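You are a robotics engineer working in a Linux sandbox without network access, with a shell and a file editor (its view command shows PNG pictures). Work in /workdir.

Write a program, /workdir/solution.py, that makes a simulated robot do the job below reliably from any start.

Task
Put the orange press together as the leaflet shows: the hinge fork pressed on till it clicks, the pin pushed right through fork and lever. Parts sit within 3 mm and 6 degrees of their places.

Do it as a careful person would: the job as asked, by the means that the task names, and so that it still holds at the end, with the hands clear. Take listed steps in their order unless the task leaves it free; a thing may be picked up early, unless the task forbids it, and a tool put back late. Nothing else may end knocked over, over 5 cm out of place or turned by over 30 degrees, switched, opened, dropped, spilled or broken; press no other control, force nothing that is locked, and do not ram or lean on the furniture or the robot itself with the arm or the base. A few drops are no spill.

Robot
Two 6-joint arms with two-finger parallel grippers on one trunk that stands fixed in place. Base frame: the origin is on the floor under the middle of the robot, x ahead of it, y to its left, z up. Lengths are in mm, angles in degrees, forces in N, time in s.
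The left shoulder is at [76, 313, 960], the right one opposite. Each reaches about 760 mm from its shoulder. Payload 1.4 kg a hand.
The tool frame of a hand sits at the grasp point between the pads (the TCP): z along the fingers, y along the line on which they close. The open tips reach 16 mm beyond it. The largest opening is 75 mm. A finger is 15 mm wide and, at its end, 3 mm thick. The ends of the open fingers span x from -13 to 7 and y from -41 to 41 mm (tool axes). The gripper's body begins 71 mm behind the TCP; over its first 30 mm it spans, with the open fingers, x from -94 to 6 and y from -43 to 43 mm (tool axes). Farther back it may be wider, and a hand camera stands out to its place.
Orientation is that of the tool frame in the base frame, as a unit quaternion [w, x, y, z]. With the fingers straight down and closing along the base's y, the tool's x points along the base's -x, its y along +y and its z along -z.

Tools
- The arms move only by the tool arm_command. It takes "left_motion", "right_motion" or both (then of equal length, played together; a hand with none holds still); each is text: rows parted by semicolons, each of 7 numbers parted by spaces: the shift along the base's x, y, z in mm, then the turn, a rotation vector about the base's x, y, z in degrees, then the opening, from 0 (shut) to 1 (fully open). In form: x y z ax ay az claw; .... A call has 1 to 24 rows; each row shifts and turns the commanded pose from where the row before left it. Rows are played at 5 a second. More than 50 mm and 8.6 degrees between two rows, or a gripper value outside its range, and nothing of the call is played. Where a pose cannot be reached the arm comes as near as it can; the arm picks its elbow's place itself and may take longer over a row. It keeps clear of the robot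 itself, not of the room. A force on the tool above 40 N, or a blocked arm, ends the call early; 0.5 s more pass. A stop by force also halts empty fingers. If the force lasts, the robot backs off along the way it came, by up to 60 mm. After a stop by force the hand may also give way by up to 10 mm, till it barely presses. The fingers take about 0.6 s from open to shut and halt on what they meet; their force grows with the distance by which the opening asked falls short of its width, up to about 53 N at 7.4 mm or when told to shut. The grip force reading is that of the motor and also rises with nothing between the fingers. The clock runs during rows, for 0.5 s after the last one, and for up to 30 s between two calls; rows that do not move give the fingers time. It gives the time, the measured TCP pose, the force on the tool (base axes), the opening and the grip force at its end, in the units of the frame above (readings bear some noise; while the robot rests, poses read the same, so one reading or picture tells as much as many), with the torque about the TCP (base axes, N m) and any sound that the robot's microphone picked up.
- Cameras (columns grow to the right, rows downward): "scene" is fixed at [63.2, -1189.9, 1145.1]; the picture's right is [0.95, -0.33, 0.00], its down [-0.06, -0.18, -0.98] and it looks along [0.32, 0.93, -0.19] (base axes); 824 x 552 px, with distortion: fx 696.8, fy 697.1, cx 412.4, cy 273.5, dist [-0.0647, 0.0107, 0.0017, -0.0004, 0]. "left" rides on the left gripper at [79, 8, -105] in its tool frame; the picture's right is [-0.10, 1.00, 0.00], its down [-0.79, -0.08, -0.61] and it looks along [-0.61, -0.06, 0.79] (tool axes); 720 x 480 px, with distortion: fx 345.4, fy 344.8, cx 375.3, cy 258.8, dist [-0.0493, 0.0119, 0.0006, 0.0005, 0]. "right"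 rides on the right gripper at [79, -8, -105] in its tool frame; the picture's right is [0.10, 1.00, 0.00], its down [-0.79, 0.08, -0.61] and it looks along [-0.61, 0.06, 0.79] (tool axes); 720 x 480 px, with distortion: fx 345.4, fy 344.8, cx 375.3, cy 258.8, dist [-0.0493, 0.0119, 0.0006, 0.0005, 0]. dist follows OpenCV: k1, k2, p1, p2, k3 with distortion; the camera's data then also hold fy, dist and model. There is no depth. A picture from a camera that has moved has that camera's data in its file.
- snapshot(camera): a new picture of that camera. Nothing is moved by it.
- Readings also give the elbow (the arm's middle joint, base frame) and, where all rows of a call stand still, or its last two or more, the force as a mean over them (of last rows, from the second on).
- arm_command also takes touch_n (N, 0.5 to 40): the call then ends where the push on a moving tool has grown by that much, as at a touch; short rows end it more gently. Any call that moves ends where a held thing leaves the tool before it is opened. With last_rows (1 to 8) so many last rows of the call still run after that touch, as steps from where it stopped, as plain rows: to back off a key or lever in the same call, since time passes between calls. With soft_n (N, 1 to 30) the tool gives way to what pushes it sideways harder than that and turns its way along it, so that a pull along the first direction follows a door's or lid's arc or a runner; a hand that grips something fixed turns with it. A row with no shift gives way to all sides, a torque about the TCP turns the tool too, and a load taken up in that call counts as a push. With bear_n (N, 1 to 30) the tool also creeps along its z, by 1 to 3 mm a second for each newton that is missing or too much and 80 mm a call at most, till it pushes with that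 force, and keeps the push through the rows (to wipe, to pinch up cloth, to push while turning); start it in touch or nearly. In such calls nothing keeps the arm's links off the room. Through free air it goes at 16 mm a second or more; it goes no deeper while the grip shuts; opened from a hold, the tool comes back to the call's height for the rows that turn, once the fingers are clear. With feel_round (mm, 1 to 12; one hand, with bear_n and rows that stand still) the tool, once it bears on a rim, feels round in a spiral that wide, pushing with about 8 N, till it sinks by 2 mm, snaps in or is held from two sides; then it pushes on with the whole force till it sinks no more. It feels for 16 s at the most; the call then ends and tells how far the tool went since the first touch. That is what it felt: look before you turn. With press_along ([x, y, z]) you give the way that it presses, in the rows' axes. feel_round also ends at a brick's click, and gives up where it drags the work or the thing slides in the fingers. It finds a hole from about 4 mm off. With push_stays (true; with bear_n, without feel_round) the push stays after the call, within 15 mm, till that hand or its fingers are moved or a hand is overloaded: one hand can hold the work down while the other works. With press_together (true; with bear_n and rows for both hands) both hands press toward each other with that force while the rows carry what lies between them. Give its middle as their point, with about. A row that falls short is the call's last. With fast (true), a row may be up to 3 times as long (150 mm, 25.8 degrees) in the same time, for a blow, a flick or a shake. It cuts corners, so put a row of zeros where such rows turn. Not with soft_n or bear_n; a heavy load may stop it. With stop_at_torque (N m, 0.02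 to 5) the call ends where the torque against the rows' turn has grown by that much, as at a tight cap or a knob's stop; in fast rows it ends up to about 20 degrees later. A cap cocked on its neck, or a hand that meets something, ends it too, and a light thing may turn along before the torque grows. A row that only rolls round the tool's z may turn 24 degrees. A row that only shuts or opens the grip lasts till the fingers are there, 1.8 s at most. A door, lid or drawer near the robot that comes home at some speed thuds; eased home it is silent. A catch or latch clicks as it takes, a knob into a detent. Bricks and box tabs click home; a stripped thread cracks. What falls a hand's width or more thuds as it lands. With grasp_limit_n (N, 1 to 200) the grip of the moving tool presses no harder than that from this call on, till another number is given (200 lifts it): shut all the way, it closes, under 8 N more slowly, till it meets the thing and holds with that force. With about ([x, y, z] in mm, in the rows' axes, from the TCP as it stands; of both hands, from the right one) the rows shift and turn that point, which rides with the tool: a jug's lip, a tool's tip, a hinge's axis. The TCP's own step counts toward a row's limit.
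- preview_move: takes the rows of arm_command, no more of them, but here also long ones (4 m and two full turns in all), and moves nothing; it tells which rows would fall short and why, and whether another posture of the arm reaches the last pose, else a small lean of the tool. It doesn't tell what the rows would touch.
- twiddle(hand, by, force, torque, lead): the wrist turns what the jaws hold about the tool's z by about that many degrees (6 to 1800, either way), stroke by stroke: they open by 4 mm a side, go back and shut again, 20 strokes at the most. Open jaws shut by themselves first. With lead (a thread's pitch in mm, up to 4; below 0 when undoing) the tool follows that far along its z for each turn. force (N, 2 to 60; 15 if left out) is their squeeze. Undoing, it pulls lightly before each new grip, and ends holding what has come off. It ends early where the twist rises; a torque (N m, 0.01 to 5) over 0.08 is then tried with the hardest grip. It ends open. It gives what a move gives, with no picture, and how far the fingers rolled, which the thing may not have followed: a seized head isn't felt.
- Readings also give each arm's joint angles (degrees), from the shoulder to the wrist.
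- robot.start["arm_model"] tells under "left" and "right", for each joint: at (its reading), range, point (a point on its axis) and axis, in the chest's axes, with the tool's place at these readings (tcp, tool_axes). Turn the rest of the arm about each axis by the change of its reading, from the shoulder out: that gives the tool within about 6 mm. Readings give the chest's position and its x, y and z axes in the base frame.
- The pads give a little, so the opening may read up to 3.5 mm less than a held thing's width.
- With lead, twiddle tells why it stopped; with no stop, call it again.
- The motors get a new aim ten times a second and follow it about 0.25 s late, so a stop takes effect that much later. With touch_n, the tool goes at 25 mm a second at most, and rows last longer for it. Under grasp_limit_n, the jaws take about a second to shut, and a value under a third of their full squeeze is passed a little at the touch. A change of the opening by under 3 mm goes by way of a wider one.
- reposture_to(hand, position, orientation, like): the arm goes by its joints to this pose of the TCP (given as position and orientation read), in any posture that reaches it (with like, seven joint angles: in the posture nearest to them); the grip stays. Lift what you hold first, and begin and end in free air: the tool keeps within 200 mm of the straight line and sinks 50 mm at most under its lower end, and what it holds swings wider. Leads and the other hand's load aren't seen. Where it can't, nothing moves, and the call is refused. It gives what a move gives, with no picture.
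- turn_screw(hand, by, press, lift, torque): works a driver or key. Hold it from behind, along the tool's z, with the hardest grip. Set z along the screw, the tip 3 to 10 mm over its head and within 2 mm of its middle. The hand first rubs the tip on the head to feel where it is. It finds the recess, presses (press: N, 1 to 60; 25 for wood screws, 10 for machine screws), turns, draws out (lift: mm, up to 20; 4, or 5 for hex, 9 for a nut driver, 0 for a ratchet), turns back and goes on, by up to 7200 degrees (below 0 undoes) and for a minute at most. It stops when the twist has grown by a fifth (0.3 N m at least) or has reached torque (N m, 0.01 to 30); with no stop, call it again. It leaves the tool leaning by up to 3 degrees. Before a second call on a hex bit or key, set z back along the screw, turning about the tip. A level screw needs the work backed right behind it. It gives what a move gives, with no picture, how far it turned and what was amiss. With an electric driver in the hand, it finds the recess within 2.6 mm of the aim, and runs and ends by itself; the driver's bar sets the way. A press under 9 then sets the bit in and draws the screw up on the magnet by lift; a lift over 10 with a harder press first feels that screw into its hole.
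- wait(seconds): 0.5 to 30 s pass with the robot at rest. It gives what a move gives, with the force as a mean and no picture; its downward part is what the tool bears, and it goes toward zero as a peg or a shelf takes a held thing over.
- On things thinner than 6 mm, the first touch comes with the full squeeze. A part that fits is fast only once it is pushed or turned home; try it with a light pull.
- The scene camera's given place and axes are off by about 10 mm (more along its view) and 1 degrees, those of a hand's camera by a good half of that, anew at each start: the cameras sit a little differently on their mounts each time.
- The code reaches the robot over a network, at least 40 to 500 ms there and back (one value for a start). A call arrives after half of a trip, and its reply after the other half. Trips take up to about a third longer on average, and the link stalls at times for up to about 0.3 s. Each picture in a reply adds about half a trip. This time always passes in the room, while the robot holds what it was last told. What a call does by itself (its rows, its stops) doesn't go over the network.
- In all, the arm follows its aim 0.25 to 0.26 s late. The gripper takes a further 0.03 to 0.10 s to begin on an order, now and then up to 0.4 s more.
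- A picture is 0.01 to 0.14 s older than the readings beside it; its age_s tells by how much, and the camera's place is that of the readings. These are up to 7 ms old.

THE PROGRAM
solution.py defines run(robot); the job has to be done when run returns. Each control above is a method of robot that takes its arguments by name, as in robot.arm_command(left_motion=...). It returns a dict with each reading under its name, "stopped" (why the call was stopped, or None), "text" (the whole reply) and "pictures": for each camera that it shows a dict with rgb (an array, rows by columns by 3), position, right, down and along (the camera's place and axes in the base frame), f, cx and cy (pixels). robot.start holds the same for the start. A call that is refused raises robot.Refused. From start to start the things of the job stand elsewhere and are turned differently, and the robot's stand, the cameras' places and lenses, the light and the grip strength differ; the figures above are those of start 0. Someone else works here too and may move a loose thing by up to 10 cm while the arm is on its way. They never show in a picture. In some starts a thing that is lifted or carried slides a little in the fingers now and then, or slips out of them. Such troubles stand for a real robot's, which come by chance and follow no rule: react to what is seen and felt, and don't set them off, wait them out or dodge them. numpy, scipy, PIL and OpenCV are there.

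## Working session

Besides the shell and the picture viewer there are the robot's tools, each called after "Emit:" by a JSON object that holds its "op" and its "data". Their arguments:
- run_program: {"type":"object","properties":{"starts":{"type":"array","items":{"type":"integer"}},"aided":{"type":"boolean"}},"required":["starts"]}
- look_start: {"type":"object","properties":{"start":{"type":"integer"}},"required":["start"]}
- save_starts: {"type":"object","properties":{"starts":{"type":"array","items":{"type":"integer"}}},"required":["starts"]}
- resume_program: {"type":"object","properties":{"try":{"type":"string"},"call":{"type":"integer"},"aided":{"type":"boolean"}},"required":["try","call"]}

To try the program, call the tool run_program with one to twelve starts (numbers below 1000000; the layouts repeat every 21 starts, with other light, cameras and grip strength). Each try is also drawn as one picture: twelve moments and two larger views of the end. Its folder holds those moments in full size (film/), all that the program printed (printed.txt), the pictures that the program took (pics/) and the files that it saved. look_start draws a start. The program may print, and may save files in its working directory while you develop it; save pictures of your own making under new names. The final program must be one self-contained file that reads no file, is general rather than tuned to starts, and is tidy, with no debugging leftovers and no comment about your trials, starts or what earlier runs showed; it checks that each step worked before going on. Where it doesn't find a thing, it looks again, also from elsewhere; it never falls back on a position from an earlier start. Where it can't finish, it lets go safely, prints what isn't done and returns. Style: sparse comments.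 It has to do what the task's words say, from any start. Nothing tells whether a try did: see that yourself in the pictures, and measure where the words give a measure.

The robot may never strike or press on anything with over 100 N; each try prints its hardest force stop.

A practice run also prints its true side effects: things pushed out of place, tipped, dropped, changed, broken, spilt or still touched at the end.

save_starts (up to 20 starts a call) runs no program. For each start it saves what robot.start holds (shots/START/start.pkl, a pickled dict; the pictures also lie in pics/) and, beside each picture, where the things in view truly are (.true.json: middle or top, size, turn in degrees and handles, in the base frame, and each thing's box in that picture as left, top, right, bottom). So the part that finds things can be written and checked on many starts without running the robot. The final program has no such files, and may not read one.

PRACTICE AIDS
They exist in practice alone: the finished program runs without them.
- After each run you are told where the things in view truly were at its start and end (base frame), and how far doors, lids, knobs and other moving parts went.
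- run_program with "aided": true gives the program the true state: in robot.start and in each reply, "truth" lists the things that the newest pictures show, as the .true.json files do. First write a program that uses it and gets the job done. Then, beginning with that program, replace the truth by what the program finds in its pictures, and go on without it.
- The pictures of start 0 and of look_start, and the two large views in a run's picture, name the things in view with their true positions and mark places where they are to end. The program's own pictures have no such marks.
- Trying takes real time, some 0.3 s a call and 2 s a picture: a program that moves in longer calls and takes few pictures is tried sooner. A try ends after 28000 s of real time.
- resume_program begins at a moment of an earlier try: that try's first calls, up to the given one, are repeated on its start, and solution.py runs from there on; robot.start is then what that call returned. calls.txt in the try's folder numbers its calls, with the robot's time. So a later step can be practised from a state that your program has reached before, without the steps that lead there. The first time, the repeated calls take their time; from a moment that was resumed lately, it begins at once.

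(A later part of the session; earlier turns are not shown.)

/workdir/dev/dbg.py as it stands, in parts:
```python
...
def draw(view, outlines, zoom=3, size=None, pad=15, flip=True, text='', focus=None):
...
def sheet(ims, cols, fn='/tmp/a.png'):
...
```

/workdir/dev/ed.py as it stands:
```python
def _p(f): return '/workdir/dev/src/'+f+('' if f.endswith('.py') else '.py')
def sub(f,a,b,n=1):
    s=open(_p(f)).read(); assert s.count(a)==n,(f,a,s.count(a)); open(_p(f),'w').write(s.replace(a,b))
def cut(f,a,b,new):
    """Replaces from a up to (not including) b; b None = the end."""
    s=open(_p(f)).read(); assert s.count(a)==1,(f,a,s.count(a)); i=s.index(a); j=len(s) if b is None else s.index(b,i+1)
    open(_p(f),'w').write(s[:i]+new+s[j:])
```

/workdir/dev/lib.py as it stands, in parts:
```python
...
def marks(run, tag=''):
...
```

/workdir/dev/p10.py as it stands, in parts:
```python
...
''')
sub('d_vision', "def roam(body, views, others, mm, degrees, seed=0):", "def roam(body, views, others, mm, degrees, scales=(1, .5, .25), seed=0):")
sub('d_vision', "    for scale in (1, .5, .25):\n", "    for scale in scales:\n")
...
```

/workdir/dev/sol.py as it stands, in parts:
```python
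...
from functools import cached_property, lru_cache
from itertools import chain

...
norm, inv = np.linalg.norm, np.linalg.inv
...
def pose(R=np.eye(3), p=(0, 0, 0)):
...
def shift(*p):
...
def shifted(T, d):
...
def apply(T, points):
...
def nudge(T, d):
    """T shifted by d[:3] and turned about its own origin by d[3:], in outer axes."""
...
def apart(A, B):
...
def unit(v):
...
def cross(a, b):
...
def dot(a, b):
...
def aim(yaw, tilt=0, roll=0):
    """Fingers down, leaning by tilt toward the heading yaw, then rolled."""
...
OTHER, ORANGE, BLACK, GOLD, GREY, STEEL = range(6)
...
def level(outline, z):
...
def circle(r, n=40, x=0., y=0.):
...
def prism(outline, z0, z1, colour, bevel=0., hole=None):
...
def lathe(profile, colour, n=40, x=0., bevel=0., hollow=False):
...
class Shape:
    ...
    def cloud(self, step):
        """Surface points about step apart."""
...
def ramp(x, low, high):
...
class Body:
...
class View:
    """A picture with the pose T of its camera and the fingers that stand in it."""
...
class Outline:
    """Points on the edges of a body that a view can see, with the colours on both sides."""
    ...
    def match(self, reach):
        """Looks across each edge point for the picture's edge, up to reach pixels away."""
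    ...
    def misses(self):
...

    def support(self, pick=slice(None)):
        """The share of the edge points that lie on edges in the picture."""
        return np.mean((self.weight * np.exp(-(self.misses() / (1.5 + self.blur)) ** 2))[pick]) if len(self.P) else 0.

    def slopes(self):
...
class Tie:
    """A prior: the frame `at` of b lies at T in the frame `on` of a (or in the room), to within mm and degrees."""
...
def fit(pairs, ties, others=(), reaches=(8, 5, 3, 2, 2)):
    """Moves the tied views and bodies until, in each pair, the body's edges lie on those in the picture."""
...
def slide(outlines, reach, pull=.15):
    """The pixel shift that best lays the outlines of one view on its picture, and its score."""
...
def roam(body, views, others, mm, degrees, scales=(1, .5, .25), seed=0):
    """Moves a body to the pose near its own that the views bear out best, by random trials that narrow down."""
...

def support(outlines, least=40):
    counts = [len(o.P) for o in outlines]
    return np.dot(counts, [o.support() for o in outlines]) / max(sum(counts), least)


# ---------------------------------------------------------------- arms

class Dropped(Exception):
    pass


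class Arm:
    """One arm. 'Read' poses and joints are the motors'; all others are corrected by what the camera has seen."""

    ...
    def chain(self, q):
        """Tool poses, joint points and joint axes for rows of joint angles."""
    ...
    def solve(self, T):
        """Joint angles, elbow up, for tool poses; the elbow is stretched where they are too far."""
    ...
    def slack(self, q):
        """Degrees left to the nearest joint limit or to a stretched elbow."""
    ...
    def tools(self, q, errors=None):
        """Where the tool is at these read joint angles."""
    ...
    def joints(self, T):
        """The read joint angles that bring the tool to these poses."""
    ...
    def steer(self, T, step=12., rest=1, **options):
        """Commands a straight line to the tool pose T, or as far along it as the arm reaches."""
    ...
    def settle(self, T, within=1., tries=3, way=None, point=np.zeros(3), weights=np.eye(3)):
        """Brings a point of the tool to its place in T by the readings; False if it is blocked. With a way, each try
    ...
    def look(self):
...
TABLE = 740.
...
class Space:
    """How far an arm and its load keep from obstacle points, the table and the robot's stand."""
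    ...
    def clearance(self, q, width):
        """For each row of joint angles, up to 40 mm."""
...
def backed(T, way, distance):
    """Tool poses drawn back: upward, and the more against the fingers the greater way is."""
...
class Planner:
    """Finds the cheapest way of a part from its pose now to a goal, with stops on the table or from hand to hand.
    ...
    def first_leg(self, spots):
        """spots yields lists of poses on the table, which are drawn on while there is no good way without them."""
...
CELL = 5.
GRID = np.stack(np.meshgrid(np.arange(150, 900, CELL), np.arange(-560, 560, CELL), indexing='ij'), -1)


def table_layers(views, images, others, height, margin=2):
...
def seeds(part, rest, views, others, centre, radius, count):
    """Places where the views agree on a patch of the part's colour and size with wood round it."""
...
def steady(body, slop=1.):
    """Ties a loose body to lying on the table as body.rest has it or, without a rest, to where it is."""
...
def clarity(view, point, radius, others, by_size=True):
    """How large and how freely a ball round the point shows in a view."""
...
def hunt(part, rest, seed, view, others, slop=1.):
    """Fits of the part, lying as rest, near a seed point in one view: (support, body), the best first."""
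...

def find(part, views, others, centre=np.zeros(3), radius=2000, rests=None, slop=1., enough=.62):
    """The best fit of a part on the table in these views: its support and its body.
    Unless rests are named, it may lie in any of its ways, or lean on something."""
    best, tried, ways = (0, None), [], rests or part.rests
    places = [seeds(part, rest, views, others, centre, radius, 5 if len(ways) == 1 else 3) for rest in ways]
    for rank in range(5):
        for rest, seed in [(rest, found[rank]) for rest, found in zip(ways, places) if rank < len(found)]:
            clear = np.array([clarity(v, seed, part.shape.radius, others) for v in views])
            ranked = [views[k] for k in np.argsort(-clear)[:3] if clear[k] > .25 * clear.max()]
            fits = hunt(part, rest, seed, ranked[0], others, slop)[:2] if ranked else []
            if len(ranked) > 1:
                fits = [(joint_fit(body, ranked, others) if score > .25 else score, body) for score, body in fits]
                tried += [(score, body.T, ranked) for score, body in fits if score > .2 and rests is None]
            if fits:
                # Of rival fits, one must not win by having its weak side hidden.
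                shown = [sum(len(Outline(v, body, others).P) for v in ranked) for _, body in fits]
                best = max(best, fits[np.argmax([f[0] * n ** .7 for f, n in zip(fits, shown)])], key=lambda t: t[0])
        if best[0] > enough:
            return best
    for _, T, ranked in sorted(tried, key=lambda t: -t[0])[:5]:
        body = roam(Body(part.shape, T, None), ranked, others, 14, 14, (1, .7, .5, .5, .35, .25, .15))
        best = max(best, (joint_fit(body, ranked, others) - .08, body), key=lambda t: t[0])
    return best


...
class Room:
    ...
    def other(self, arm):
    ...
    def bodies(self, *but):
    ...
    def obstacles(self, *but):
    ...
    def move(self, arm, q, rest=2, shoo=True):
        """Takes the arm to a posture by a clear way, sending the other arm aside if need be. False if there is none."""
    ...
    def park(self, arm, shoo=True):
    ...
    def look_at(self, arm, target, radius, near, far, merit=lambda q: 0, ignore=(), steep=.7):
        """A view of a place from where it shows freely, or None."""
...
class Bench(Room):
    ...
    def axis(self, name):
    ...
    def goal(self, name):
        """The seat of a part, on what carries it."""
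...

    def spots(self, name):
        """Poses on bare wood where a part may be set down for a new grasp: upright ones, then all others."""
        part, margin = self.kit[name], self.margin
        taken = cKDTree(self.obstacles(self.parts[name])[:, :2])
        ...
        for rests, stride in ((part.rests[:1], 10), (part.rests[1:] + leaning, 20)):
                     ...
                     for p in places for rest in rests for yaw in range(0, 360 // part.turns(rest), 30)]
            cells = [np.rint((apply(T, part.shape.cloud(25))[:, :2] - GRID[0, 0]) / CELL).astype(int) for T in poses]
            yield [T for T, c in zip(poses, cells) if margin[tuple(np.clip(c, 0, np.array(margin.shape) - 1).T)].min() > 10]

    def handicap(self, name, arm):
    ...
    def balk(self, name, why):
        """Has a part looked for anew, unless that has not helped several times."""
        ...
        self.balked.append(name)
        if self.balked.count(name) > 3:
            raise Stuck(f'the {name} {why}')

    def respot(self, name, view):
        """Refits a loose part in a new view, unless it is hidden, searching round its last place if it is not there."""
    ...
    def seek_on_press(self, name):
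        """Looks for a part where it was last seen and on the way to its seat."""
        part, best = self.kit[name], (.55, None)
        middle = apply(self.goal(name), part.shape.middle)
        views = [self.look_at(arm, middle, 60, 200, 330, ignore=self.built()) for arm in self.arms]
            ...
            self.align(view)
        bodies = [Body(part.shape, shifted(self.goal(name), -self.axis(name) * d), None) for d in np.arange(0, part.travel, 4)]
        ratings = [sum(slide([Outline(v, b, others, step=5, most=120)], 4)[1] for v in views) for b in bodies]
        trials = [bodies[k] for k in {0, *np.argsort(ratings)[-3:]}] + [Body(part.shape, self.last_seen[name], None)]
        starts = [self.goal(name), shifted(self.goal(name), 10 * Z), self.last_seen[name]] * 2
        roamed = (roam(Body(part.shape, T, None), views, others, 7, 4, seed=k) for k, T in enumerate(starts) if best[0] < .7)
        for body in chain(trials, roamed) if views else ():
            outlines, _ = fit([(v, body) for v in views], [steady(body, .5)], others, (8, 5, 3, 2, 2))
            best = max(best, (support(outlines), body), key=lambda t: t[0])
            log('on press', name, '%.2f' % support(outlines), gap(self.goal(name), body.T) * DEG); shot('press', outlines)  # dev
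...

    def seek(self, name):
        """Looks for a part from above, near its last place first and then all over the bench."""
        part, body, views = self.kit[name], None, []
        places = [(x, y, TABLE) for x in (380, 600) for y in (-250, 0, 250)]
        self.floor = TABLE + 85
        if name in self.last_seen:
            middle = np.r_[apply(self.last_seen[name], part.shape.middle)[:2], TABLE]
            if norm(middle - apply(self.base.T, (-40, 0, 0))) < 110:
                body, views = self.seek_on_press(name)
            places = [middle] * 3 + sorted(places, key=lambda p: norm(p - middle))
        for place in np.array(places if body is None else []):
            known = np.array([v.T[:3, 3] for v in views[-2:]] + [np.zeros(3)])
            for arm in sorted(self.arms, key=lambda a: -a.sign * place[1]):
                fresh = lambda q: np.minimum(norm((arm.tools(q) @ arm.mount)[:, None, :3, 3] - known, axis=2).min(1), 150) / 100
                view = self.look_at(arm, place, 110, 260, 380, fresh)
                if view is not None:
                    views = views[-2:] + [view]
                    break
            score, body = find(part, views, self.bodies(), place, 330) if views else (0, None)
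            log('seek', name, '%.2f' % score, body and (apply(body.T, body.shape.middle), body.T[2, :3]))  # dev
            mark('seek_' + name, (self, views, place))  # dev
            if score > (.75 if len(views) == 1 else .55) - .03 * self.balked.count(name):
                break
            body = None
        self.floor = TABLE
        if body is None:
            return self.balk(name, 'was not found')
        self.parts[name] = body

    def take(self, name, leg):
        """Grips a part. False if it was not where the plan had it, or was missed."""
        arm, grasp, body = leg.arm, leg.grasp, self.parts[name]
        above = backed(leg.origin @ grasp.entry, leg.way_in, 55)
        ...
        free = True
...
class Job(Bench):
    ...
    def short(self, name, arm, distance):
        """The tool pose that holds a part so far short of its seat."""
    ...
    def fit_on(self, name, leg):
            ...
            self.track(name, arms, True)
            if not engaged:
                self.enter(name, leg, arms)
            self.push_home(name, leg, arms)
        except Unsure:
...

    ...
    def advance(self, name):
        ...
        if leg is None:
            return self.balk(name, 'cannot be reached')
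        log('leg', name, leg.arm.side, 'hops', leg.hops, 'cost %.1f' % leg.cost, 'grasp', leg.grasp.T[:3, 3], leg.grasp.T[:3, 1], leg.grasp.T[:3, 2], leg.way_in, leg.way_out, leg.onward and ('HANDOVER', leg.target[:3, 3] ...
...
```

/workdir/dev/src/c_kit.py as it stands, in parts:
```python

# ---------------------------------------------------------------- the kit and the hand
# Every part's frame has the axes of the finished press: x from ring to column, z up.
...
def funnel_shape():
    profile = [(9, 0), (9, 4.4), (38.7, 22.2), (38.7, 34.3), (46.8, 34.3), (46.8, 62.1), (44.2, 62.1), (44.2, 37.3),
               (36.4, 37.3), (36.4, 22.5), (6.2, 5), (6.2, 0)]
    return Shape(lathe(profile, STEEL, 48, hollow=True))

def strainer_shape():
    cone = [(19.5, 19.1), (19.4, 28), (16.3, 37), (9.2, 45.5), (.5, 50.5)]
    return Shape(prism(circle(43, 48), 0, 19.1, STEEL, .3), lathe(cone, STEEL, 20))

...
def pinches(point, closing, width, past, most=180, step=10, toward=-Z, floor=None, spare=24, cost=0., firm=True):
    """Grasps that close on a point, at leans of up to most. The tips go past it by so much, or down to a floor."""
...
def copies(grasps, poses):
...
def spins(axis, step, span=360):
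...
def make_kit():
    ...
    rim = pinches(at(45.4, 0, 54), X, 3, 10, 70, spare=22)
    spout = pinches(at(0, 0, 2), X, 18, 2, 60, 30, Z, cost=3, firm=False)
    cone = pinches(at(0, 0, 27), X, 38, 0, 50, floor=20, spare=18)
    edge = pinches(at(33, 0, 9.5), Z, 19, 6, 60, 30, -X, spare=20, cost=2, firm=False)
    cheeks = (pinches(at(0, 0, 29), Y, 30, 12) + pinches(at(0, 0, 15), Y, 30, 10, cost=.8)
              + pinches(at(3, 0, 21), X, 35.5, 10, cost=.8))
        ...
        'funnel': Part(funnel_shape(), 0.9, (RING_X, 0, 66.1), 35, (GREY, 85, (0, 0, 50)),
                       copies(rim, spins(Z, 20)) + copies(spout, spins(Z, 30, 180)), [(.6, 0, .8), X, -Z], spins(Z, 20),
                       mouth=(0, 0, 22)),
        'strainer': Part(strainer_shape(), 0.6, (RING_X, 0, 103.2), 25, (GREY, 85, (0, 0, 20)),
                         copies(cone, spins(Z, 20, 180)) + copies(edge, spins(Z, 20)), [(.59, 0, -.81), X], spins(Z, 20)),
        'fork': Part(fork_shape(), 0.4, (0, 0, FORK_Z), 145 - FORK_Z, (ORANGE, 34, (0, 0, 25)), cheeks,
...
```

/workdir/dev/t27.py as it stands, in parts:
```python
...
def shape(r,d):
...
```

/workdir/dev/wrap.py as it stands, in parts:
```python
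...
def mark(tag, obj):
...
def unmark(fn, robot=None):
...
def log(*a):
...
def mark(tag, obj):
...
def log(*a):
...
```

View /tmp/a.png

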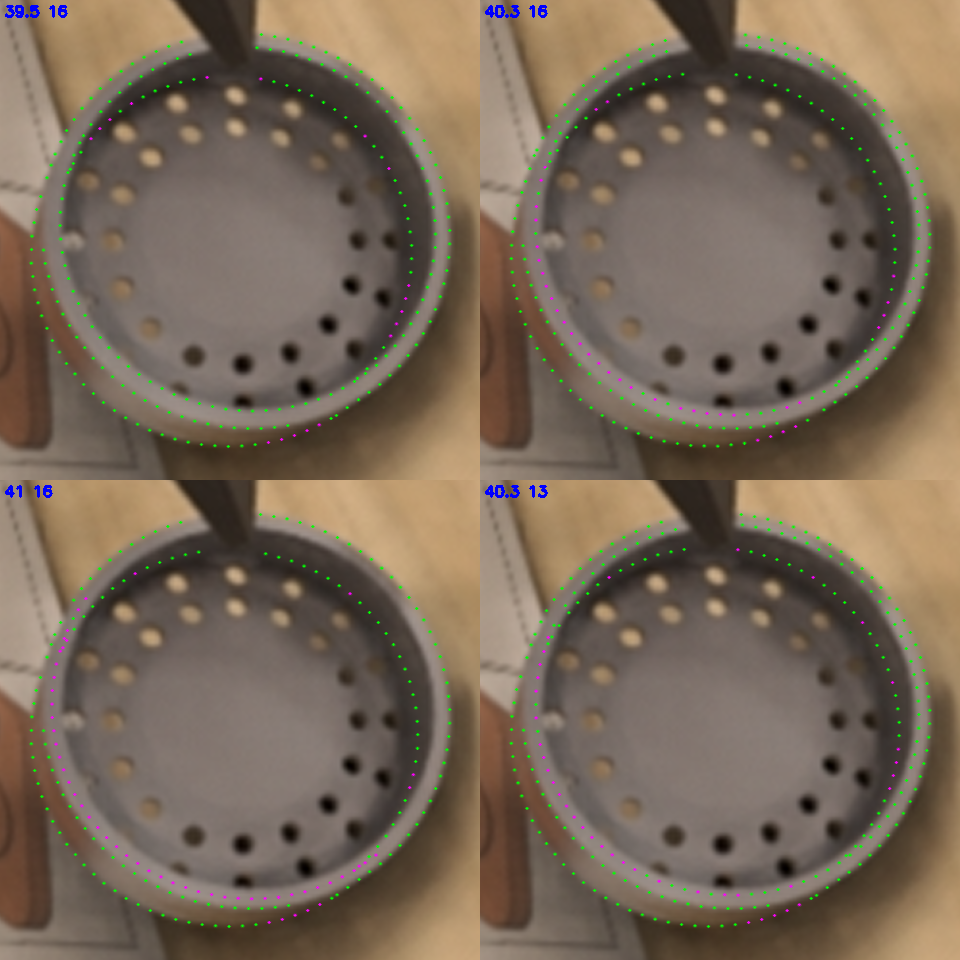

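```bash
cd /workdir/dev; cat > p11.py <<'E'
from ed import *
sub('c_kit', "    return Shape(prism(circle(43, 48), 0, 19.1, STEEL, .3), lathe(cone, STEEL, 20))",
 "    pan = [(1, 16), (39.6, 16), (39.6, 0), (43, 0), (43, 19.1), (1, 19.1)]\n    return Shape(lathe(pan, STEEL, 48, bevel=.3), lathe(cone, STEEL, 20))")
sub('c_kit', "    cheeks = (pinches(", "    wall = pinches(at(41.3, 0, 5), X, 3.4, 8, 60, 20, Z, spare=22, cost=2, firm=False)\n    cheeks = (pinches(")
sub('c_kit', """                         copies(cone, spins(Z, 20, 180)) + copies(edge, spins(Z, 20)), [(.59, 0, -.81), X], spins(Z, 20)),""",
"""                         copies(cone, spins(Z, 20, 180)) + copies(edge + wall, spins(Z, 20)), [(.59, 0, -.81), X],
                         spins(Z, 20)),""")

sub('d_vision', """    def support(self, pick=slice(None)):
        \"\"\"The share of the edge points that lie on edges in the picture.\"\"\"
        return np.mean((self.weight * np.exp(-(self.misses() / (1.5 + self.blur)) ** 2))[pick]) if len(self.P) else 0.
""", """    def hits(self):
        return self.weight * np.exp(-(self.misses() / (1.5 + self.blur)) ** 2)

    def support(self, pick=slice(None)):
        \"\"\"The share of the edge points that lie on edges in the picture.\"\"\"
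        return np.mean(self.hits()[pick]) if len(self.P) else 0.

    def weakest(self):
        \"\"\"The support among the edges of the direction that has least of it.\"\"\"
        n = self.across
        return np.linalg.eigvals(np.linalg.solve(n.T @ n + 4 * np.eye(2), n.T * self.hits() @ n)).real.min()

    def in_sight(self):
        \"\"\"The share of the body's edges that is neither hidden nor out of the picture.\"\"\"
        return len(self.P) / max(len(Outline(View(self.view.picture, self.view.T), self.body, margin=-2000).P), 1)
""")
cut('d_vision', "def support(outlines, least=40):", None, '''def support(outlines, least=40):
    counts = [len(o.P) for o in outlines]
    return np.dot(counts, [o.support() for o in outlines]) / max(sum(counts), least)


def credit(outlines):
    """The support, or less where it comes from edges of one direction or from a small piece of the body."""
    shown = [o for o in outlines if len(o.P)]
    if not shown:
        return 0.
    weakest = np.average([o.weakest() for o in shown], weights=[len(o.P) for o in shown])
    return min(support(shown), weakest + .12) * ramp(max(o.in_sight() for o in shown), -.2, .6)
''')

cut('g_find', "def find(part, views, others, centre", "# ------------------------------", '''def find(part, views, others, centre=np.zeros(3), radius=2000, rests=None, slop=1., enough=.62, plate=None):
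    """The best fit of a part on the table, or on the plate of a base, in these views: its score and its body.
    Unless rests are named, it may lie in any of its ways, or lean on something."""
    best, tried, ways, judge = (0, None), [], rests or part.rests, support if rests else credit
    if plate is None:
        places = [seeds(part, rest, views, others, centre, radius, 5 if len(ways) == 1 else 3) for rest in ways]
    else:
        ways = [shifted(rest, PLATE[0, 2] * Z) for rest in ways]
        places = [level(apply(plate.T, PLATE)[:, :2], TABLE + apply(rest, part.anchor)[2]) for rest in ways]
    for rank in range(max(map(len, places))):
        for rest, seed in [(rest, found[rank]) for rest, found in zip(ways, places) if rank < len(found)]:
            clear = np.array([clarity(v, seed, part.shape.radius, others) for v in views])
            ranked = [views[k] for k in np.argsort(-clear)[:3] if clear[k] > .25 * clear.max()]
            fits = hunt(part, rest, seed, ranked[0], others, slop)[:2] if ranked else []
            if len(ranked) > 1 or rests is None:
                fits = [(joint_fit(body, ranked, others, judge) if score > .25 else score, body) for score, body in fits]
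                tried += [(score, body.T, ranked) for score, body in fits if score > .12 and rests is None]
            if fits:
                # Of rival fits, one must not win by having its weak side hidden.
                shown = [sum(len(Outline(v, body, others).P) for v in ranked) for _, body in fits]
                best = max(best, fits[np.argmax([f[0] * n ** .7 for f, n in zip(fits, shown)])], key=lambda t: t[0])
        if best[0] > enough:
            return best
    for _, T, ranked in sorted((t for t in tried if len(t[2]) > 1), key=lambda t: -t[0])[:5]:
        body = roam(Body(part.shape, T, None), ranked, others, 14, 14, (1, .7, .5, .5, .35, .25, .15))
        best = max(best, (joint_fit(body, ranked, others, judge) - .05, body), key=lambda t: t[0])
    return best


def joint_fit(body, views, others, judge=support):
    """Fits a body on the table to several views, whose cameras may give a little. Returns its score."""
    poses = [v.T for v in views]
    ties = [steady(body)] + [Tie(v, 2, .5) for v in views]
    score = judge(fit([(v, body) for v in views], ties, others, (7, 4, 3, 2, 2))[0])
    for v, T in zip(views, poses):
        v.T = T
    return score


''')
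sub('g_find', "indexing='ij'), -1)\n", "indexing='ij'), -1)\nPLATE = np.array([(x, y, 15.) for y in (-38, 38, 0) for x in (-30, 10, -68, -104, -140)])\n")

cut('i_parts', "        trials = [bodies[k] for k in {0,", "        for body in chain(trials", '''        trials = [bodies[k] for k in {0, *np.argsort(ratings)[-3:]}] + [Body(part.shape, self.last_seen[name], None)]
        tilts = np.radians(level(np.r_[circle(12, 6), circle(24, 10)], 0))
        cocked = [nudge(shifted(self.goal(name), part.shape.radius * .7 * norm(t) * Z), np.r_[0, 0, 0, t]) for t in tilts]
        starts = [self.goal(name), self.last_seen[name]] + sorted(cocked, key=rating, reverse=True)[:7]
        roamed = (roam(Body(part.shape, T, None), views, others, 6, 5, (1, .7, .5, .25)) for T in starts if best[0] < .7)
''')
cut('i_parts', "        bodies = [Body(part.shape, shifted(self.goal(name), -self.axis", "        tilts = ", '''        short = [shifted(self.goal(name), -self.axis(name) * d) for d in np.arange(0, part.travel, 4)]
        trials = [Body(part.shape, T, None) for T in [short[0], *sorted(short[1:], key=rating)[-3:], self.last_seen[name]]]
''')
sub('i_parts', '''        part, best = self.kit[name], (.55, None)
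''', '''        def rating(T):
            return sum(slide([Outline(v, Body(part.shape, T), others, step=5, most=120)], 6)[1] for v in views)

        part, best = self.kit[name], (.55, None)
''')
sub('i_parts', '"""Looks for a part where it was last seen and on the way to its seat."""', '"""Looks for a part where it was last seen, on the way to its seat, and cocked in it."""')
cut('i_parts', "    def seek(self, name):", "    def take(self", '''    def seek(self, name):
        """Looks for a part from above, near its last place first and then all over the bench."""
        part, body, views = self.kit[name], None, []
        plate = apply(self.base.T, (-60, 0, 0))
        places = [np.array([x, y, TABLE]) for x in (380, 600) for y in (-250, 0, 250)] + [plate]
        self.floor = TABLE + 85
        if name in self.last_seen:
            middle = np.r_[apply(self.last_seen[name], part.shape.middle)[:2], TABLE]
            if norm(middle - plate) < 125 or self.balked.count(name) % 2:
                body, views = self.seek_on_press(name)
            places = [middle] * 3 + sorted(places, key=lambda p: norm(p - middle))
        while places and body is None:
            place, known = places.pop(0), np.array([v.T[:3, 3] for v in views[-2:]] + [np.zeros(3)])
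            for arm in sorted(self.arms, key=lambda a: -a.sign * place[1]):
                fresh = lambda q: np.minimum(norm((arm.tools(q) @ arm.mount)[:, None, :3, 3] - known, axis=2).min(1), 150) / 100
                view = self.look_at(arm, place, 110, 260, 380, fresh)
                if view is not None:
                    views = views[-2:] + [view]
                    break
            score, body = find(part, views, self.bodies(), place, 330) if views else (0, None)
            if score < .62 and place is plate and views:
                score, body = max((score, body), find(part, views, self.bodies(), plate=self.base), key=lambda t: t[0])
            log('seek', name, '%.2f' % score, body and (apply(body.T, body.shape.middle), body.T[2, :3]))  # dev
            mark('seek_' + name, (self, views, place))  # dev
            if score < (.72 if len(views) == 1 else .55) - .02 * self.balked.count(name):
                body = None
        self.floor = TABLE
        if body is None:
            return self.balk(name, 'was not found')
        self.parts[name] = body

''')
E
python p11.py && python build.py lib && cat > t28.py <<'E'
exec(open('/workdir/dev/lib.py').read())
kit=make_kit()
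for run in sys.argv[2:]:
  for m in marks(run,'seek')[::int(sys.argv[1])]:
    job,views,place=unmark(m); t=time.time(); name=m.split('_')[-2]; part=kit[name]; others=job.bodies()
    s,b=find(part,views,others,place,330)
    if b is None or s<.45: continue
    print(run[2:],m.split('seek_')[1][:-4],len(views),'%.2f'%s,apply(b.T,b.shape.middle),b.T[2,:3],'F'*(b.rest is None),'%.0fs'%(time.time()-t),flush=True)
E
(timeout 560 python t28.py 1 026_start0 026_start1 > /tmp/o1 2>&1 &  timeout 560 python t28.py 1 026_start2 026_start4 026_start3 026_start5 019_start40 020_start28 021_start30 021_start36 021_start67 022_start37 022_start88 023_start51 024_start52 024_start53 > /tmp/o2 2>&1; wait); cat /tmp/o1 /tmp/o2 | cut -c1-150
```

```text
python3.13: can't open file '/workdir/dev/t28.py': [Errno 2] No such file or dir
python3.13: can't open file '/workdir/dev/t28.py': [Errno 2] No such file or dirTraceback (most recent call last):
  File "/workdir/dev/p11.py", line 42, in <module>
    cut('g_find', "def find(part, views, others, centre", "# ------------------------------", '''def find(part, views, others, centre=np.zeros(3), radius=2000, rests=None, slop=1., enough=.62, plate=None):
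    ~~~^^^^^^^^^^^^^^^^^^^^^^^^^^^^^^^^^^^^^^^^^^^^^^^^^^^^^^^^^^^^^^^^^^^^^^^^^^^^^^^^^^^^^^^^^^^^^^^^^^^^^^^^^^^^^^^^^^^^^^^^^^^^^^^^^^^^^^^^^^^^^^^^^^^^^^^^^^^^^^^^^^^^^^^^^^^^^^^^^^^^^^^^^^^^^^^^^^^^^^
        """The best fit of a part on the table, or on the plate of a base, in these views: its score and its body.
        ^^^^^^^^^^^^^^^^^^^^^^^^^^^^^^^^^^^^^^^^^^^^^^^^^^^^^^^^^^^^^^^^^^^^^^^^^^^^^^^^^^^^^^^^^^^^^^^^^^^^^^^^^^
    ...<36 lines>...
    
    
    ''')
    ^^^^
  File "/workdir/dev/ed.py", line 6, in cut
    s=open(_p(f)).read(); assert s.count(a)==1,(f,a,s.count(a)); i=s.index(a); j=len(s) if b is None else s.index(b,i+1)
                                                                                                          ~~~~~~~^^^^^^^
ValueError: substring not found
```

```bash
cd /workdir/dev; cp old/src_v7/* src/; python - <<'E'
s=open('p11.py').read()
s=s.replace('''"def find(part, views, others, centre", "# ------------------------------", ''','''"def find(part, views, others, centre", None, ''').replace("    return score\n\n\n''')","    return score\n''')")
open('p11.py','w').write(s)
E
python p11.py && python build.py lib; cat > t28.py <<'E'
exec(open('/workdir/dev/lib.py').read())
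kit=make_kit()
for run in sys.argv[2:]:
  for m in marks(run,'seek')[::int(sys.argv[1])]:
    job,views,place=unmark(m); t=time.time(); name=m.split('_')[-2]; part=kit[name]; others=job.bodies()
    s,b=find(part,views,others,place,330)
    if b is None or s<.45: continue
    print(run[2:],m.split('seek_')[1][:-4],len(views),'%.2f'%s,apply(b.T,b.shape.middle),b.T[2,:3],'F'*(b.rest is None),'%.0fs'%(time.time()-t),flush=True)
E
(timeout 560 python t28.py 1 026_start0 026_start1 > /tmp/o1 2>&1 &  timeout 560 python t28.py 1 026_start2 026_start4 026_start3 026_start5 019_start40 020_start28 021_start30 021_start36 021_start67 022_start37 022_start88 023_start51 024_start52 024_start53 > /tmp/o2 2>&1; wait); cat /tmp/o1 /tmp/o2 | cut -c1-150
```

```text
2177 lines
6_start0 strainer_c217 1 0.53 [ 757.7 -452.   765.3] [-0.  0.  1.]  2s
6_start0 strainer_c219 2 0.53 [ 679.8 -279.2  761.7] [ 0.6 -0.  -0.8]  3s
6_start0 strainer_c230 3 0.47 [ 744.5 -564.6  783. ] [ 1. -0.  0.]  6s
6_start0 strainer_c236 1 0.47 [ 758.6 -559.2  783.2] [ 1. -0.  0.]  5s
6_start0 strainer_c258 3 0.45 [654.2 117.7 782.9] [ 1.  0. -0.]  9s
6_start1 sleeve_c75 3 0.48 [200.8 158.3 753.6] [ 1.  0. -0.]  7s
6_start1 sleeve_c112 1 0.46 [194.9 152.2 753.3] [ 1. -0.  0.]  3s
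6_start1 sleeve_c116 3 0.46 [169.2 289.5 753.3] [ 1. -0.  0.]  13s
6_start1 sleeve_c118 3 0.46 [169.2 289.5 753.3] [ 1. -0.  0.]  7s
6_start2 strainer_c241 3 0.75 [658.9 129.9 761.7] [ 0.6  0.  -0.8]  2s
6_start2 strainer_c243 1 0.94 [658.1 130.8 761.7] [ 0.6 -0.  -0.8]  2s
6_start2 strainer_c245 1 0.83 [659.  132.2 761.4] [ 0.6  0.  -0.8]  2s
6_start2 strainer_c247 1 0.86 [658.8 132.2 761.4] [ 0.6 -0.  -0.8]  2s
6_start4 ring_c146 3 0.87 [627.8 -42.8 766.9] [-0.1 -0.2  1. ] F 15s
6_start4 ring_c163 3 0.86 [621.4 -48.1 766.2] [-0.1 -0.2  1. ] F 17s
6_start4 funnel_c254 3 0.45 [671.2 -22.7 770.3] [0.6 0.  0.8]  16s
6_start4 funnel_c263 3 0.50 [ 578.  -217.8  771. ] [-0.  0.  1.]  16s
6_start4 funnel_c271 2 0.47 [ 755.4 -521.3  771. ] [-0.  0. -1.]  14s
6_start4 funnel_c274 3 0.47 [ 755.4 -521.3  771. ] [-0.  0. -1.]  16s
6_start4 funnel_c276 3 0.48 [ 757.5 -521.5  770.8] [-0. -0. -1.]  13s
6_start4 funnel_c284 3 0.66 [448.7  67.1 770.1] [ 0.7 -0.   0.7]  11s
6_start4 funnel_c291 1 0.49 [ 681.7 -110.3  770.5] [ 0.6 -0.   0.8]  12s
6_start4 funnel_c293 2 0.72 [447.6  61.9 775.9] [ 0.7 -0.   0.7] F 20s
6_start4 lever_c455 3 0.80 [399.2 186.4 763.4] [-0.   0.9 -0.5]  9s
6_start4 pin_c575 3 0.90 [480.1 -11.4 768.6] [ 0.  1. -0.]  1s
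6_start3 sleeve_c67 3 0.86 [ 324.5 -231.2  753.4] [ 1.  0. -0.]  1s
6_start3 sleeve_c69 1 0.82 [ 324.2 -230.4  753.5] [1. 0. 0.]  1s
6_start3 sleeve_c71 1 0.86 [ 323.8 -229.9  753.3] [1. 0. 0.]  1s
6_start3 sleeve_c73 1 0.89 [ 324.4 -231.3  753.5] [1. 0. 0.]  1s
6_start5 sleeve_c65 3 0.88 [ 662.2 -102.7  753.4] [1. 0. 0.]  1s
9_start40 fork_c260 1 0.91 [ 462.7 -285.3  755.6] [-0.  1. -0.]  6s
9_start40 pin_c677 1 0.62 [ 362.4 -170.3  748.8] [0. 0. 1.]  1s
9_start40 pin_c679 2 0.75 [ 362.  -170.   748.7] [-0. -0.  1.]  1s
0_start28 funnel_c174 3 0.79 [619.5 310.6 771.5] [-0.  0.  1.]  2s
0_start28 pin_c450 1 0.59 [ 396.8 -167.2  749. ] [-0.  0.  1.]  1s
0_start28 pin_c452 2 0.71 [ 396.2 -166.9  749.2] [ 0. -0.  1.]  1s
1_start30 strainer_c266 1 0.85 [484.5 317.2 765.5] [0. 0. 1.]  2s
1_start30 pin_c700 1 0.61 [467.1 -78.7 748.9] [ 0. -0.  1.]  1s
1_start30 pin_c736 1 0.76 [417.1 -20.4 749. ] [-0.  0.  1.]  1s
1_start30 pin_c739 2 0.67 [416.9 -20.8 748.9] [0. 0. 1.]  1s
1_start36 funnel_c183 1 0.87 [721.6 269.9 771.5] [-0.  0.  1.]  2s
1_start36 pin_c404 1 0.77 [376.6  -5.3 749. ] [ 0. -0.  1.]  1s
1_start36 pin_c572 1 0.74 [366.8  -1.3 748.9] [ 0. -0.  1.]  1s
1_start36 pin_c574 2 0.74 [369.9  -0.2 748.9] [-0. -0.  1.]  1s
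1_start67 ring_c103 1 0.96 [ 693.7 -215.4  756.6] [ 0. -0.  1.]  3s
2_start37 lever_c289 1 0.90 [384.5 115.7 775.6] [ 0. -0.  1.]  5s
2_start88 lever_c340 1 0.80 [468.5 236.9 775.9] [ 0. -0.  1.]  5s
2_start88 pin_c413 1 0.71 [ 438.3 -111.7  748.9] [-0.  0.  1.]  1s
2_start88 pin_c415 2 0.71 [ 437.8 -112.9  748.6] [ 0. -0.  1.]  1s
3_start51 ring_c102 1 0.94 [ 570.3 -293.3  757.8] [-0. -0.  1.]  4s
4_start52 lever_c309 1 0.78 [486.9 218.6 762.2] [-0.   0.9 -0.5]  5s
4_start52 lever_c311 1 0.81 [487.1 218.6 762.4] [-0.   0.9 -0.5]  5s
4_start52 lever_c313 1 0.80 [487.5 221.7 762.2] [-0.   0.9 -0.5]  6s
4_start52 lever_c315 1 0.80 [486.8 220.6 762.3] [-0.   0.9 -0.5]  6s
4_start53 fork_c246 1 0.89 [ 497.3 -238.2  768.3] [-0. -0.  1.]  4s
```

```bash
cd /workdir/dev; cat > t29.py <<'E'
exec(open('/workdir/dev/lib.py').read())
np.set_printoptions(precision=3)
kit=make_kit(); part=kit['funnel']; ims=[]
for c in ('c284','c293'):
    job,views,place=unmark(marks('026_start4','seek_funnel_'+c)[0]); others=job.bodies()
    s,b=find(part,views,others,place,330); b.rest=None
    outs,_=fit([(v,b) for v in views],[steady(b)]+[Tie(v,2,.5) for v in views],others,(7,4,3,2,2))
    up=b.T[2,:3]; print(support(outs),np.hypot(*up[:2]),up[2],b.T[2,3]-740,apply(b.T,b.shape.V)[:,2].min()-740)
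    ims+=[draw(o.view,[o],size=400,pad=12) for o in outs if len(o.P)>30]
sheet(ims,3)
E
python t29.py
```

```text
0.6649729733031017 0.7276284670065561 0.6859714381821517 10.563848180465925 -2.309301339678427
0.7788173903105535 0.7250819031927531 0.6886626414017071 14.491717805747157 1.7554350548415414
```

View /tmp/a.png

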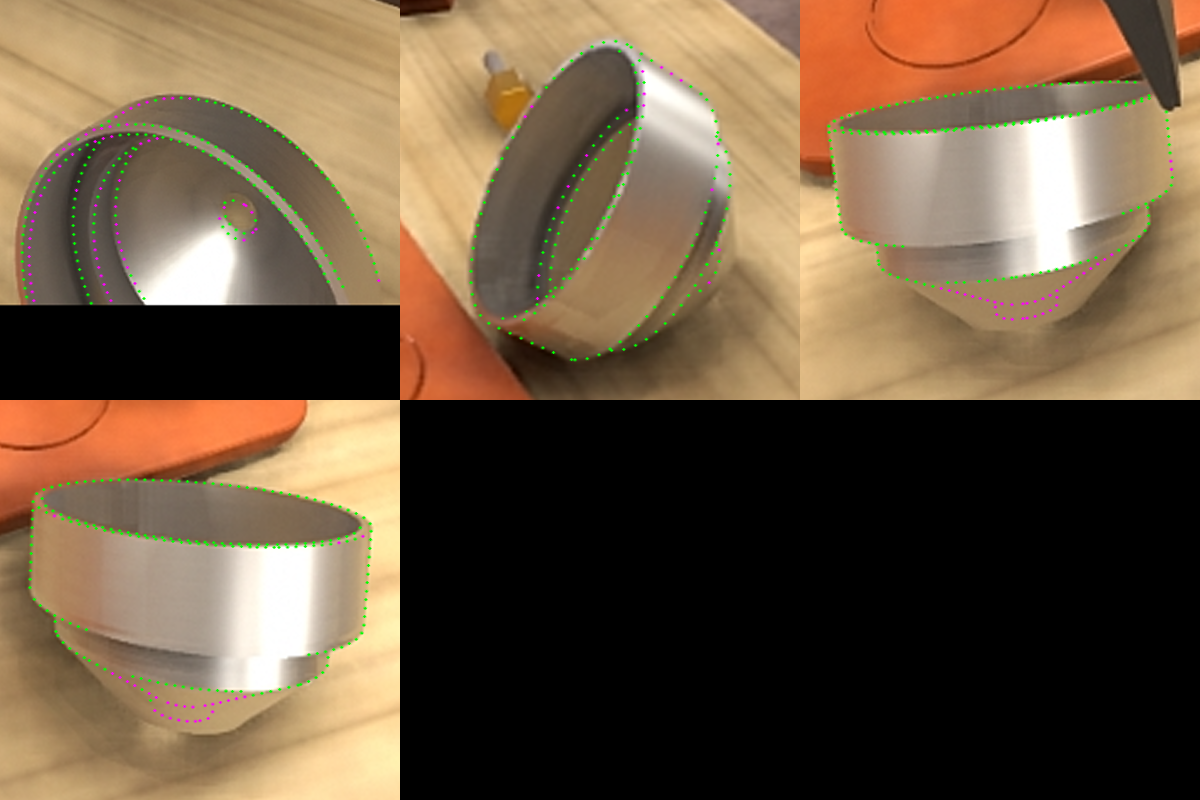

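```bash
cd /workdir/dev; cat > t29.py <<'E'
exec(open('/workdir/dev/lib.py').read())
np.set_printoptions(precision=3)
kit=make_kit(); part=kit['funnel']; ims=[]
job,views,place=unmark(marks('026_start4','seek_funnel_c293')[0]); others=job.bodies()
s,b=find(part,views,others,place,330); b.rest=None
outs,_=fit([(v,b) for v in views],[steady(b)]+[Tie(v,2,.5) for v in views],others,(7,4,3,2,2))
def shape(r,z):
    return Shape(lathe([(r,z), (38.7, 22.2), (38.7, 34.3), (46.8, 34.3), (46.8, 62.1), (44.2, 62.1), (44.2, 37.3),(36.4, 37.3), (36.4, 22.5), (6.2, 5), (6.2, z)],STEEL,48,hollow=True))
for r,z in ((13,0),(15,0),(17,0)):
    c=Body(shape(r,z),b.T,None)
    for v in views:
        o=Outline(v,c,others); o.match(2); ims.append(draw(v,[o],size=400,pad=12,text='%s %s'%(r,z)))
sheet(ims[::2]+ims[1::2],3)
E
python t29.py
```

```text
(no output)
```

View /tmp/a.png

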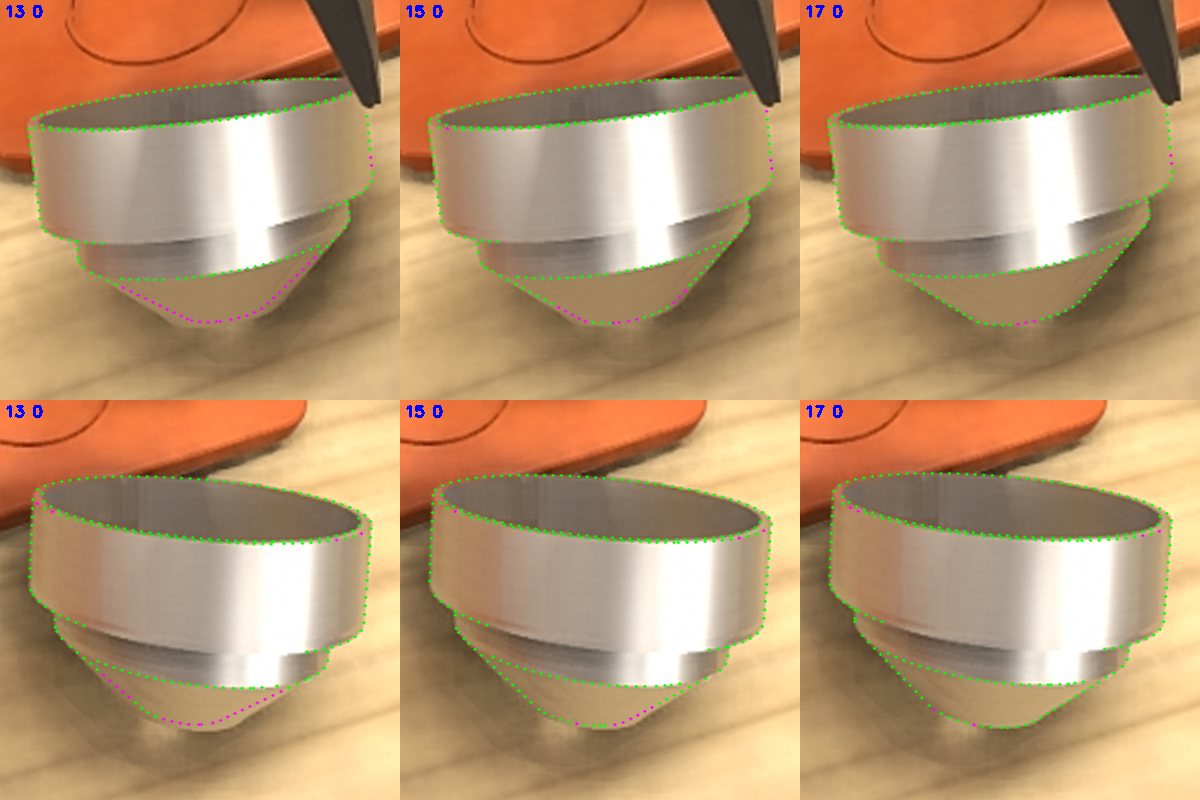

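```bash
cd /workdir/dev; cat > p12.py <<'E'
from ed import *
cut('c_kit', "    profile = [(9, 0), (9, 4.4)", "    return Shape(lathe(profile", """    profile = [(17.4, 0), (38.7, 22.2), (38.7, 34.3), (46.8, 34.3), (46.8, 62.1), (44.2, 62.1), (44.2, 37.3), (36.4, 37.3),
               (36.4, 22.5), (6.2, 5), (6.2, 0)]
""")
sub('c_kit', "    spout = pinches(at(0, 0, 2), X, 18, 2, 60, 30, Z, cost=3, firm=False)", "    neck = pinches(at(0, 25, 28), X, 67.5, 5, 0, toward=Z, cost=4, firm=False)")
sub('c_kit', "copies(rim, spins(Z, 20)) + copies(spout, spins(Z, 30, 180)), [(.6, 0, .8), X, -Z], spins(Z, 20),\n                       mouth=(0, 0, 22)),",
 "copies(rim + neck, spins(Z, 20)), [(.72, 0, .69), X, -Z], spins(Z, 20), mouth=(0, 0, 22)),")
sub('i_parts', "(.72 if len(views) == 1 else .55) - .02 * self.balked.count(name)", "(.72 if len(views) == 1 else .58) - .01 * self.balked.count(name)")
sub('i_parts', "self.balked.count(name) > 3", "self.balked.count(name) > 4")
sub('i_parts', """            cells = [np.rint((apply(T, part.shape.cloud(25))[:, :2] - GRID[0, 0]) / CELL).astype(int) for T in poses]
            yield [T for T, c in zip(poses, cells) if margin[tuple(np.clip(c, 0, np.array(margin.shape) - 1).T)].min() > 10]
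""", """            yield [T for T in poses if self.wood_round(apply(T, part.shape.cloud(25))).min() > 10]
""")
sub('i_parts', """    def spots(self, name):""", """    def wood_round(self, points):
        cells = np.rint((points[:, :2] - GRID[0, 0]) / CELL).astype(int)
        return self.margin[tuple(np.clip(cells, 0, np.array(self.margin.shape) - 1).T)]

    def spots(self, name):""")
sub('i_parts', """    def take(self, name, leg):""", '''    def strokes(self, body):
        """Free slides of a body over the table; first those that leave it in the open and well within reach."""
        points, tree, found = apply(body.T, body.shape.cloud(6)), cKDTree(self.obstacles(body)), []
        for d in level(np.r_[circle(40, 20), circle(70, 20), circle(110, 20)], 0):
            room = np.array([tree.query(points + d * t, distance_upper_bound=70)[0] for t in np.linspace(0, 1, 9)])
            rubs, middle = (room < 4).sum(1), points.mean(0) + d
            far = min(norm(middle[:2] - arm.point[0, :2]) for arm in self.arms)
            if rubs.max() <= rubs[0] + 3 and self.wood_round(middle[None])[0] > 30:
                found.append((min(room[-1].min(), 60) - max(far - 400, 340 - middle[0], 0) / 2 - norm(d) / 8, d))
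        return [d for _, d in sorted(found, key=lambda f: -f[0])]

    def rake_poses(self, arm, body, d, n=200):
        """Tool poses for the shut fingertips to slide a body by d: over the start, at it, and at the end. Or None."""
        points, rng = apply(body.T, body.shape.cloud(3)), self.rng
        middle, low, top = points.mean(0), points[:, 2].min(), points[:, 2].max()
        line = points[np.argsort(np.abs((points - middle) @ cross(unit(d), Z)))[:len(points) // 5]]
        tips = rng.choice(line, n) - unit(d) * rng.uniform(12, 30, (n, 1))
        tips[:, 2] = low + 7 + (top - low - 14) * rng.uniform(0, 1, n) ** 3
        out = middle - arm.point[0]
        angles = rng.uniform([-70, 0, -100], [70, 65, 100], (n, 3)) + [np.degrees(np.arctan2(out[1], out[0])), 0, 0]
        space, own, best = self.space(arm), Space(arm, points), (0, None)
        for tip, angle in zip(tips, angles):
            start = pose(aim(*angle), tip) @ shift(0, 0, -16)
            line = [shifted(start, (d + 15 * unit(d)) * t) for t in np.linspace(0, 1, 7)]
            poses = np.array([backed(start, .8, k) for k in (70, 40, 15)] + line + [backed(line[-1], .8, 70)])
            q = arm.joints(poses)
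            if arm.slack(q).min() > 4:
                apart_from = own.clearance(q[:6], 0)
                room = min(space.clearance(q, 0).min() + 1, apart_from[:4].min(), 10)
                if room > 5 and apart_from[4:].min() < 0:
                    best = max(best, (room - (tip[2] - low) / 8 + 10, poses[[0, 3, -2]]), key=lambda b: b[0])
        return best[1]

    def rake(self, name):
        """Slides a part that cannot be gripped where it lies toward the open table, if there is a way to."""
        body = self.parts[name]
        ways = ((arm, d, self.rake_poses(arm, body, d)) for d in self.strokes(body)[:24] for arm in self.arms)
        for arm, d, (above, start, end) in islice((way for way in ways if way[2] is not None), 3):
            log('rake', name, arm.side, d, start[:3, 3], start[:3, 2])  # dev
            self.park(self.other(arm))
            before, opening, arm.opening = body.T, arm.opening, 0.
            if self.move(arm, arm.joints(above)[0]):
                if self.respot(name, arm.look()) and apart(before, body.T)[0] < 15:
                    seen = body.T[:3, 3] - before[:3, 3]
                    if arm.settle(shifted(start, seen), 2, 2):
                        arm.steer(shifted(arm.aimed, end[:3, 3] - start[:3, 3]), 6, touch_n=20)
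                        body.T = shifted(body.T, d)
                    arm.steer(backed(arm.tool, .8, 70))
                arm.opening = opening
                return
            arm.opening = opening

    def take(self, name, leg):''')
sub('j_job', """            return self.balk(name, 'cannot be reached')""", """            if not engaged:
                self.rake(name)
            return self.balk(name, 'cannot be reached')""")
sub('a_geo', "import chain", "import chain, islice")
E
python p12.py && python build.py lib; cat > t30.py <<'E'
exec(open('/workdir/dev/lib.py').read())
for run in sys.argv[1:]:
    m=marks(run,'plan')[-1]; job=unmark(m); name=m.split('_')[-2]; job.kit=make_kit()
    if name not in job.parts:
        job,views,place=unmark(marks(run,'seek')[-1]); job.kit=make_kit(); job.parts[name]=find(job.kit[name],views,job.bodies(),place,330)[1]
    job.floor=TABLE
    for n,b in job.parts.items(): b.shape=job.kit[n].shape
    if not hasattr(job,'margin'): print('no margin'); continue
    for k in range(3):
        part,body=job.kit[name],job.parts[name]; t=time.time()
        leg=Planner(job.arms,part,body.T,[job.goal(name)@S for S in part.alike],job.axis(name),job.obstacles(body),job.bodies(body),lambda arm:0).first_leg(job.spots(name))
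        print(run,name,apply(body.T,body.shape.middle),'plan',leg and (leg.hops,leg.cost,leg.onward is not None),'%.0fs'%(time.time()-t),flush=True)
        if leg: break
        t=time.time(); S=job.strokes(body)
        ways=((i,arm,d,job.rake_poses(arm,body,d)) for i,d in enumerate(S[:24]) for arm in job.arms)
        w=next((w for w in ways if w[3] is not None),None)
        print('  strokes',len(S),w and (w[0],w[1].side,w[2],w[3][1][:3,3],w[3][1][:3,2]),'%.0fs'%(time.time()-t),flush=True)
        if not w: break
        body.T=shifted(body.T,w[2])
E
python t30.py 026_start2 026_start3 026_start5 024_start52
```

```text
2233 lines
026_start2 strainer [658.8 132.2 761.4] plan (3, 17.631268, False) 11s
026_start3 sleeve [ 324.4 -231.3  753.5] plan None 2s
  strokes 27 None 49s
026_start5 sleeve [ 662.2 -102.7  753.4] plan None 0s
  strokes 2 None 3s
024_start52 lever [486.8 220.6 762.3] plan (3, 46.384094, True) 10s
```

```bash
cd /workdir/dev; cat > t31.py <<'E'
exec(open('/workdir/dev/lib.py').read())
import matplotlib
E
python t31.py 2>&1 | tail -1; cat > t31.py <<'E'
exec(open('/workdir/dev/lib.py').read())
ims=[]
for run in sys.argv[1:]:
    job,views,place=unmark(marks(run,'seek')[-1]); job.kit=make_kit(); name='sleeve'; body=job.parts[name]=find(job.kit[name],views,job.bodies(),place,330)[1]
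    m=apply(body.T,body.shape.middle); im=np.full((600,600,3),255,np.uint8)
    def px(P): return np.rint(300-1.5*(P[:,1::-1]-m[1::-1])).astype(int)
    for p,w in zip(px(GRID.reshape(-1,2)),job.margin.ravel()): cv2.circle(im,tuple(p),4,(200,230,240) if w>30 else (170,200,210) if w>0 else (255,255,255),-1)
    O=job.obstacles(body); O=O[np.argsort(-O[:,2])]
    for p,z in zip(px(O),O[:,2]): cv2.circle(im,tuple(p),1,(0,0,0) if z<790 else (200,150,150),-1)
    for p in px(apply(body.T,body.shape.cloud(4))): cv2.circle(im,tuple(p),1,(0,0,255),-1)
    for d in job.strokes(body): cv2.circle(im,tuple(px((m+d)[None])[0]),4,(0,160,0),-1)
    ims.append(im); print(job.floor)
sheet(ims,2)
E
python t31.py 026_start3 026_start5
```

```text
ModuleNotFoundError: No module named 'matplotlib'
825.0
825.0
```

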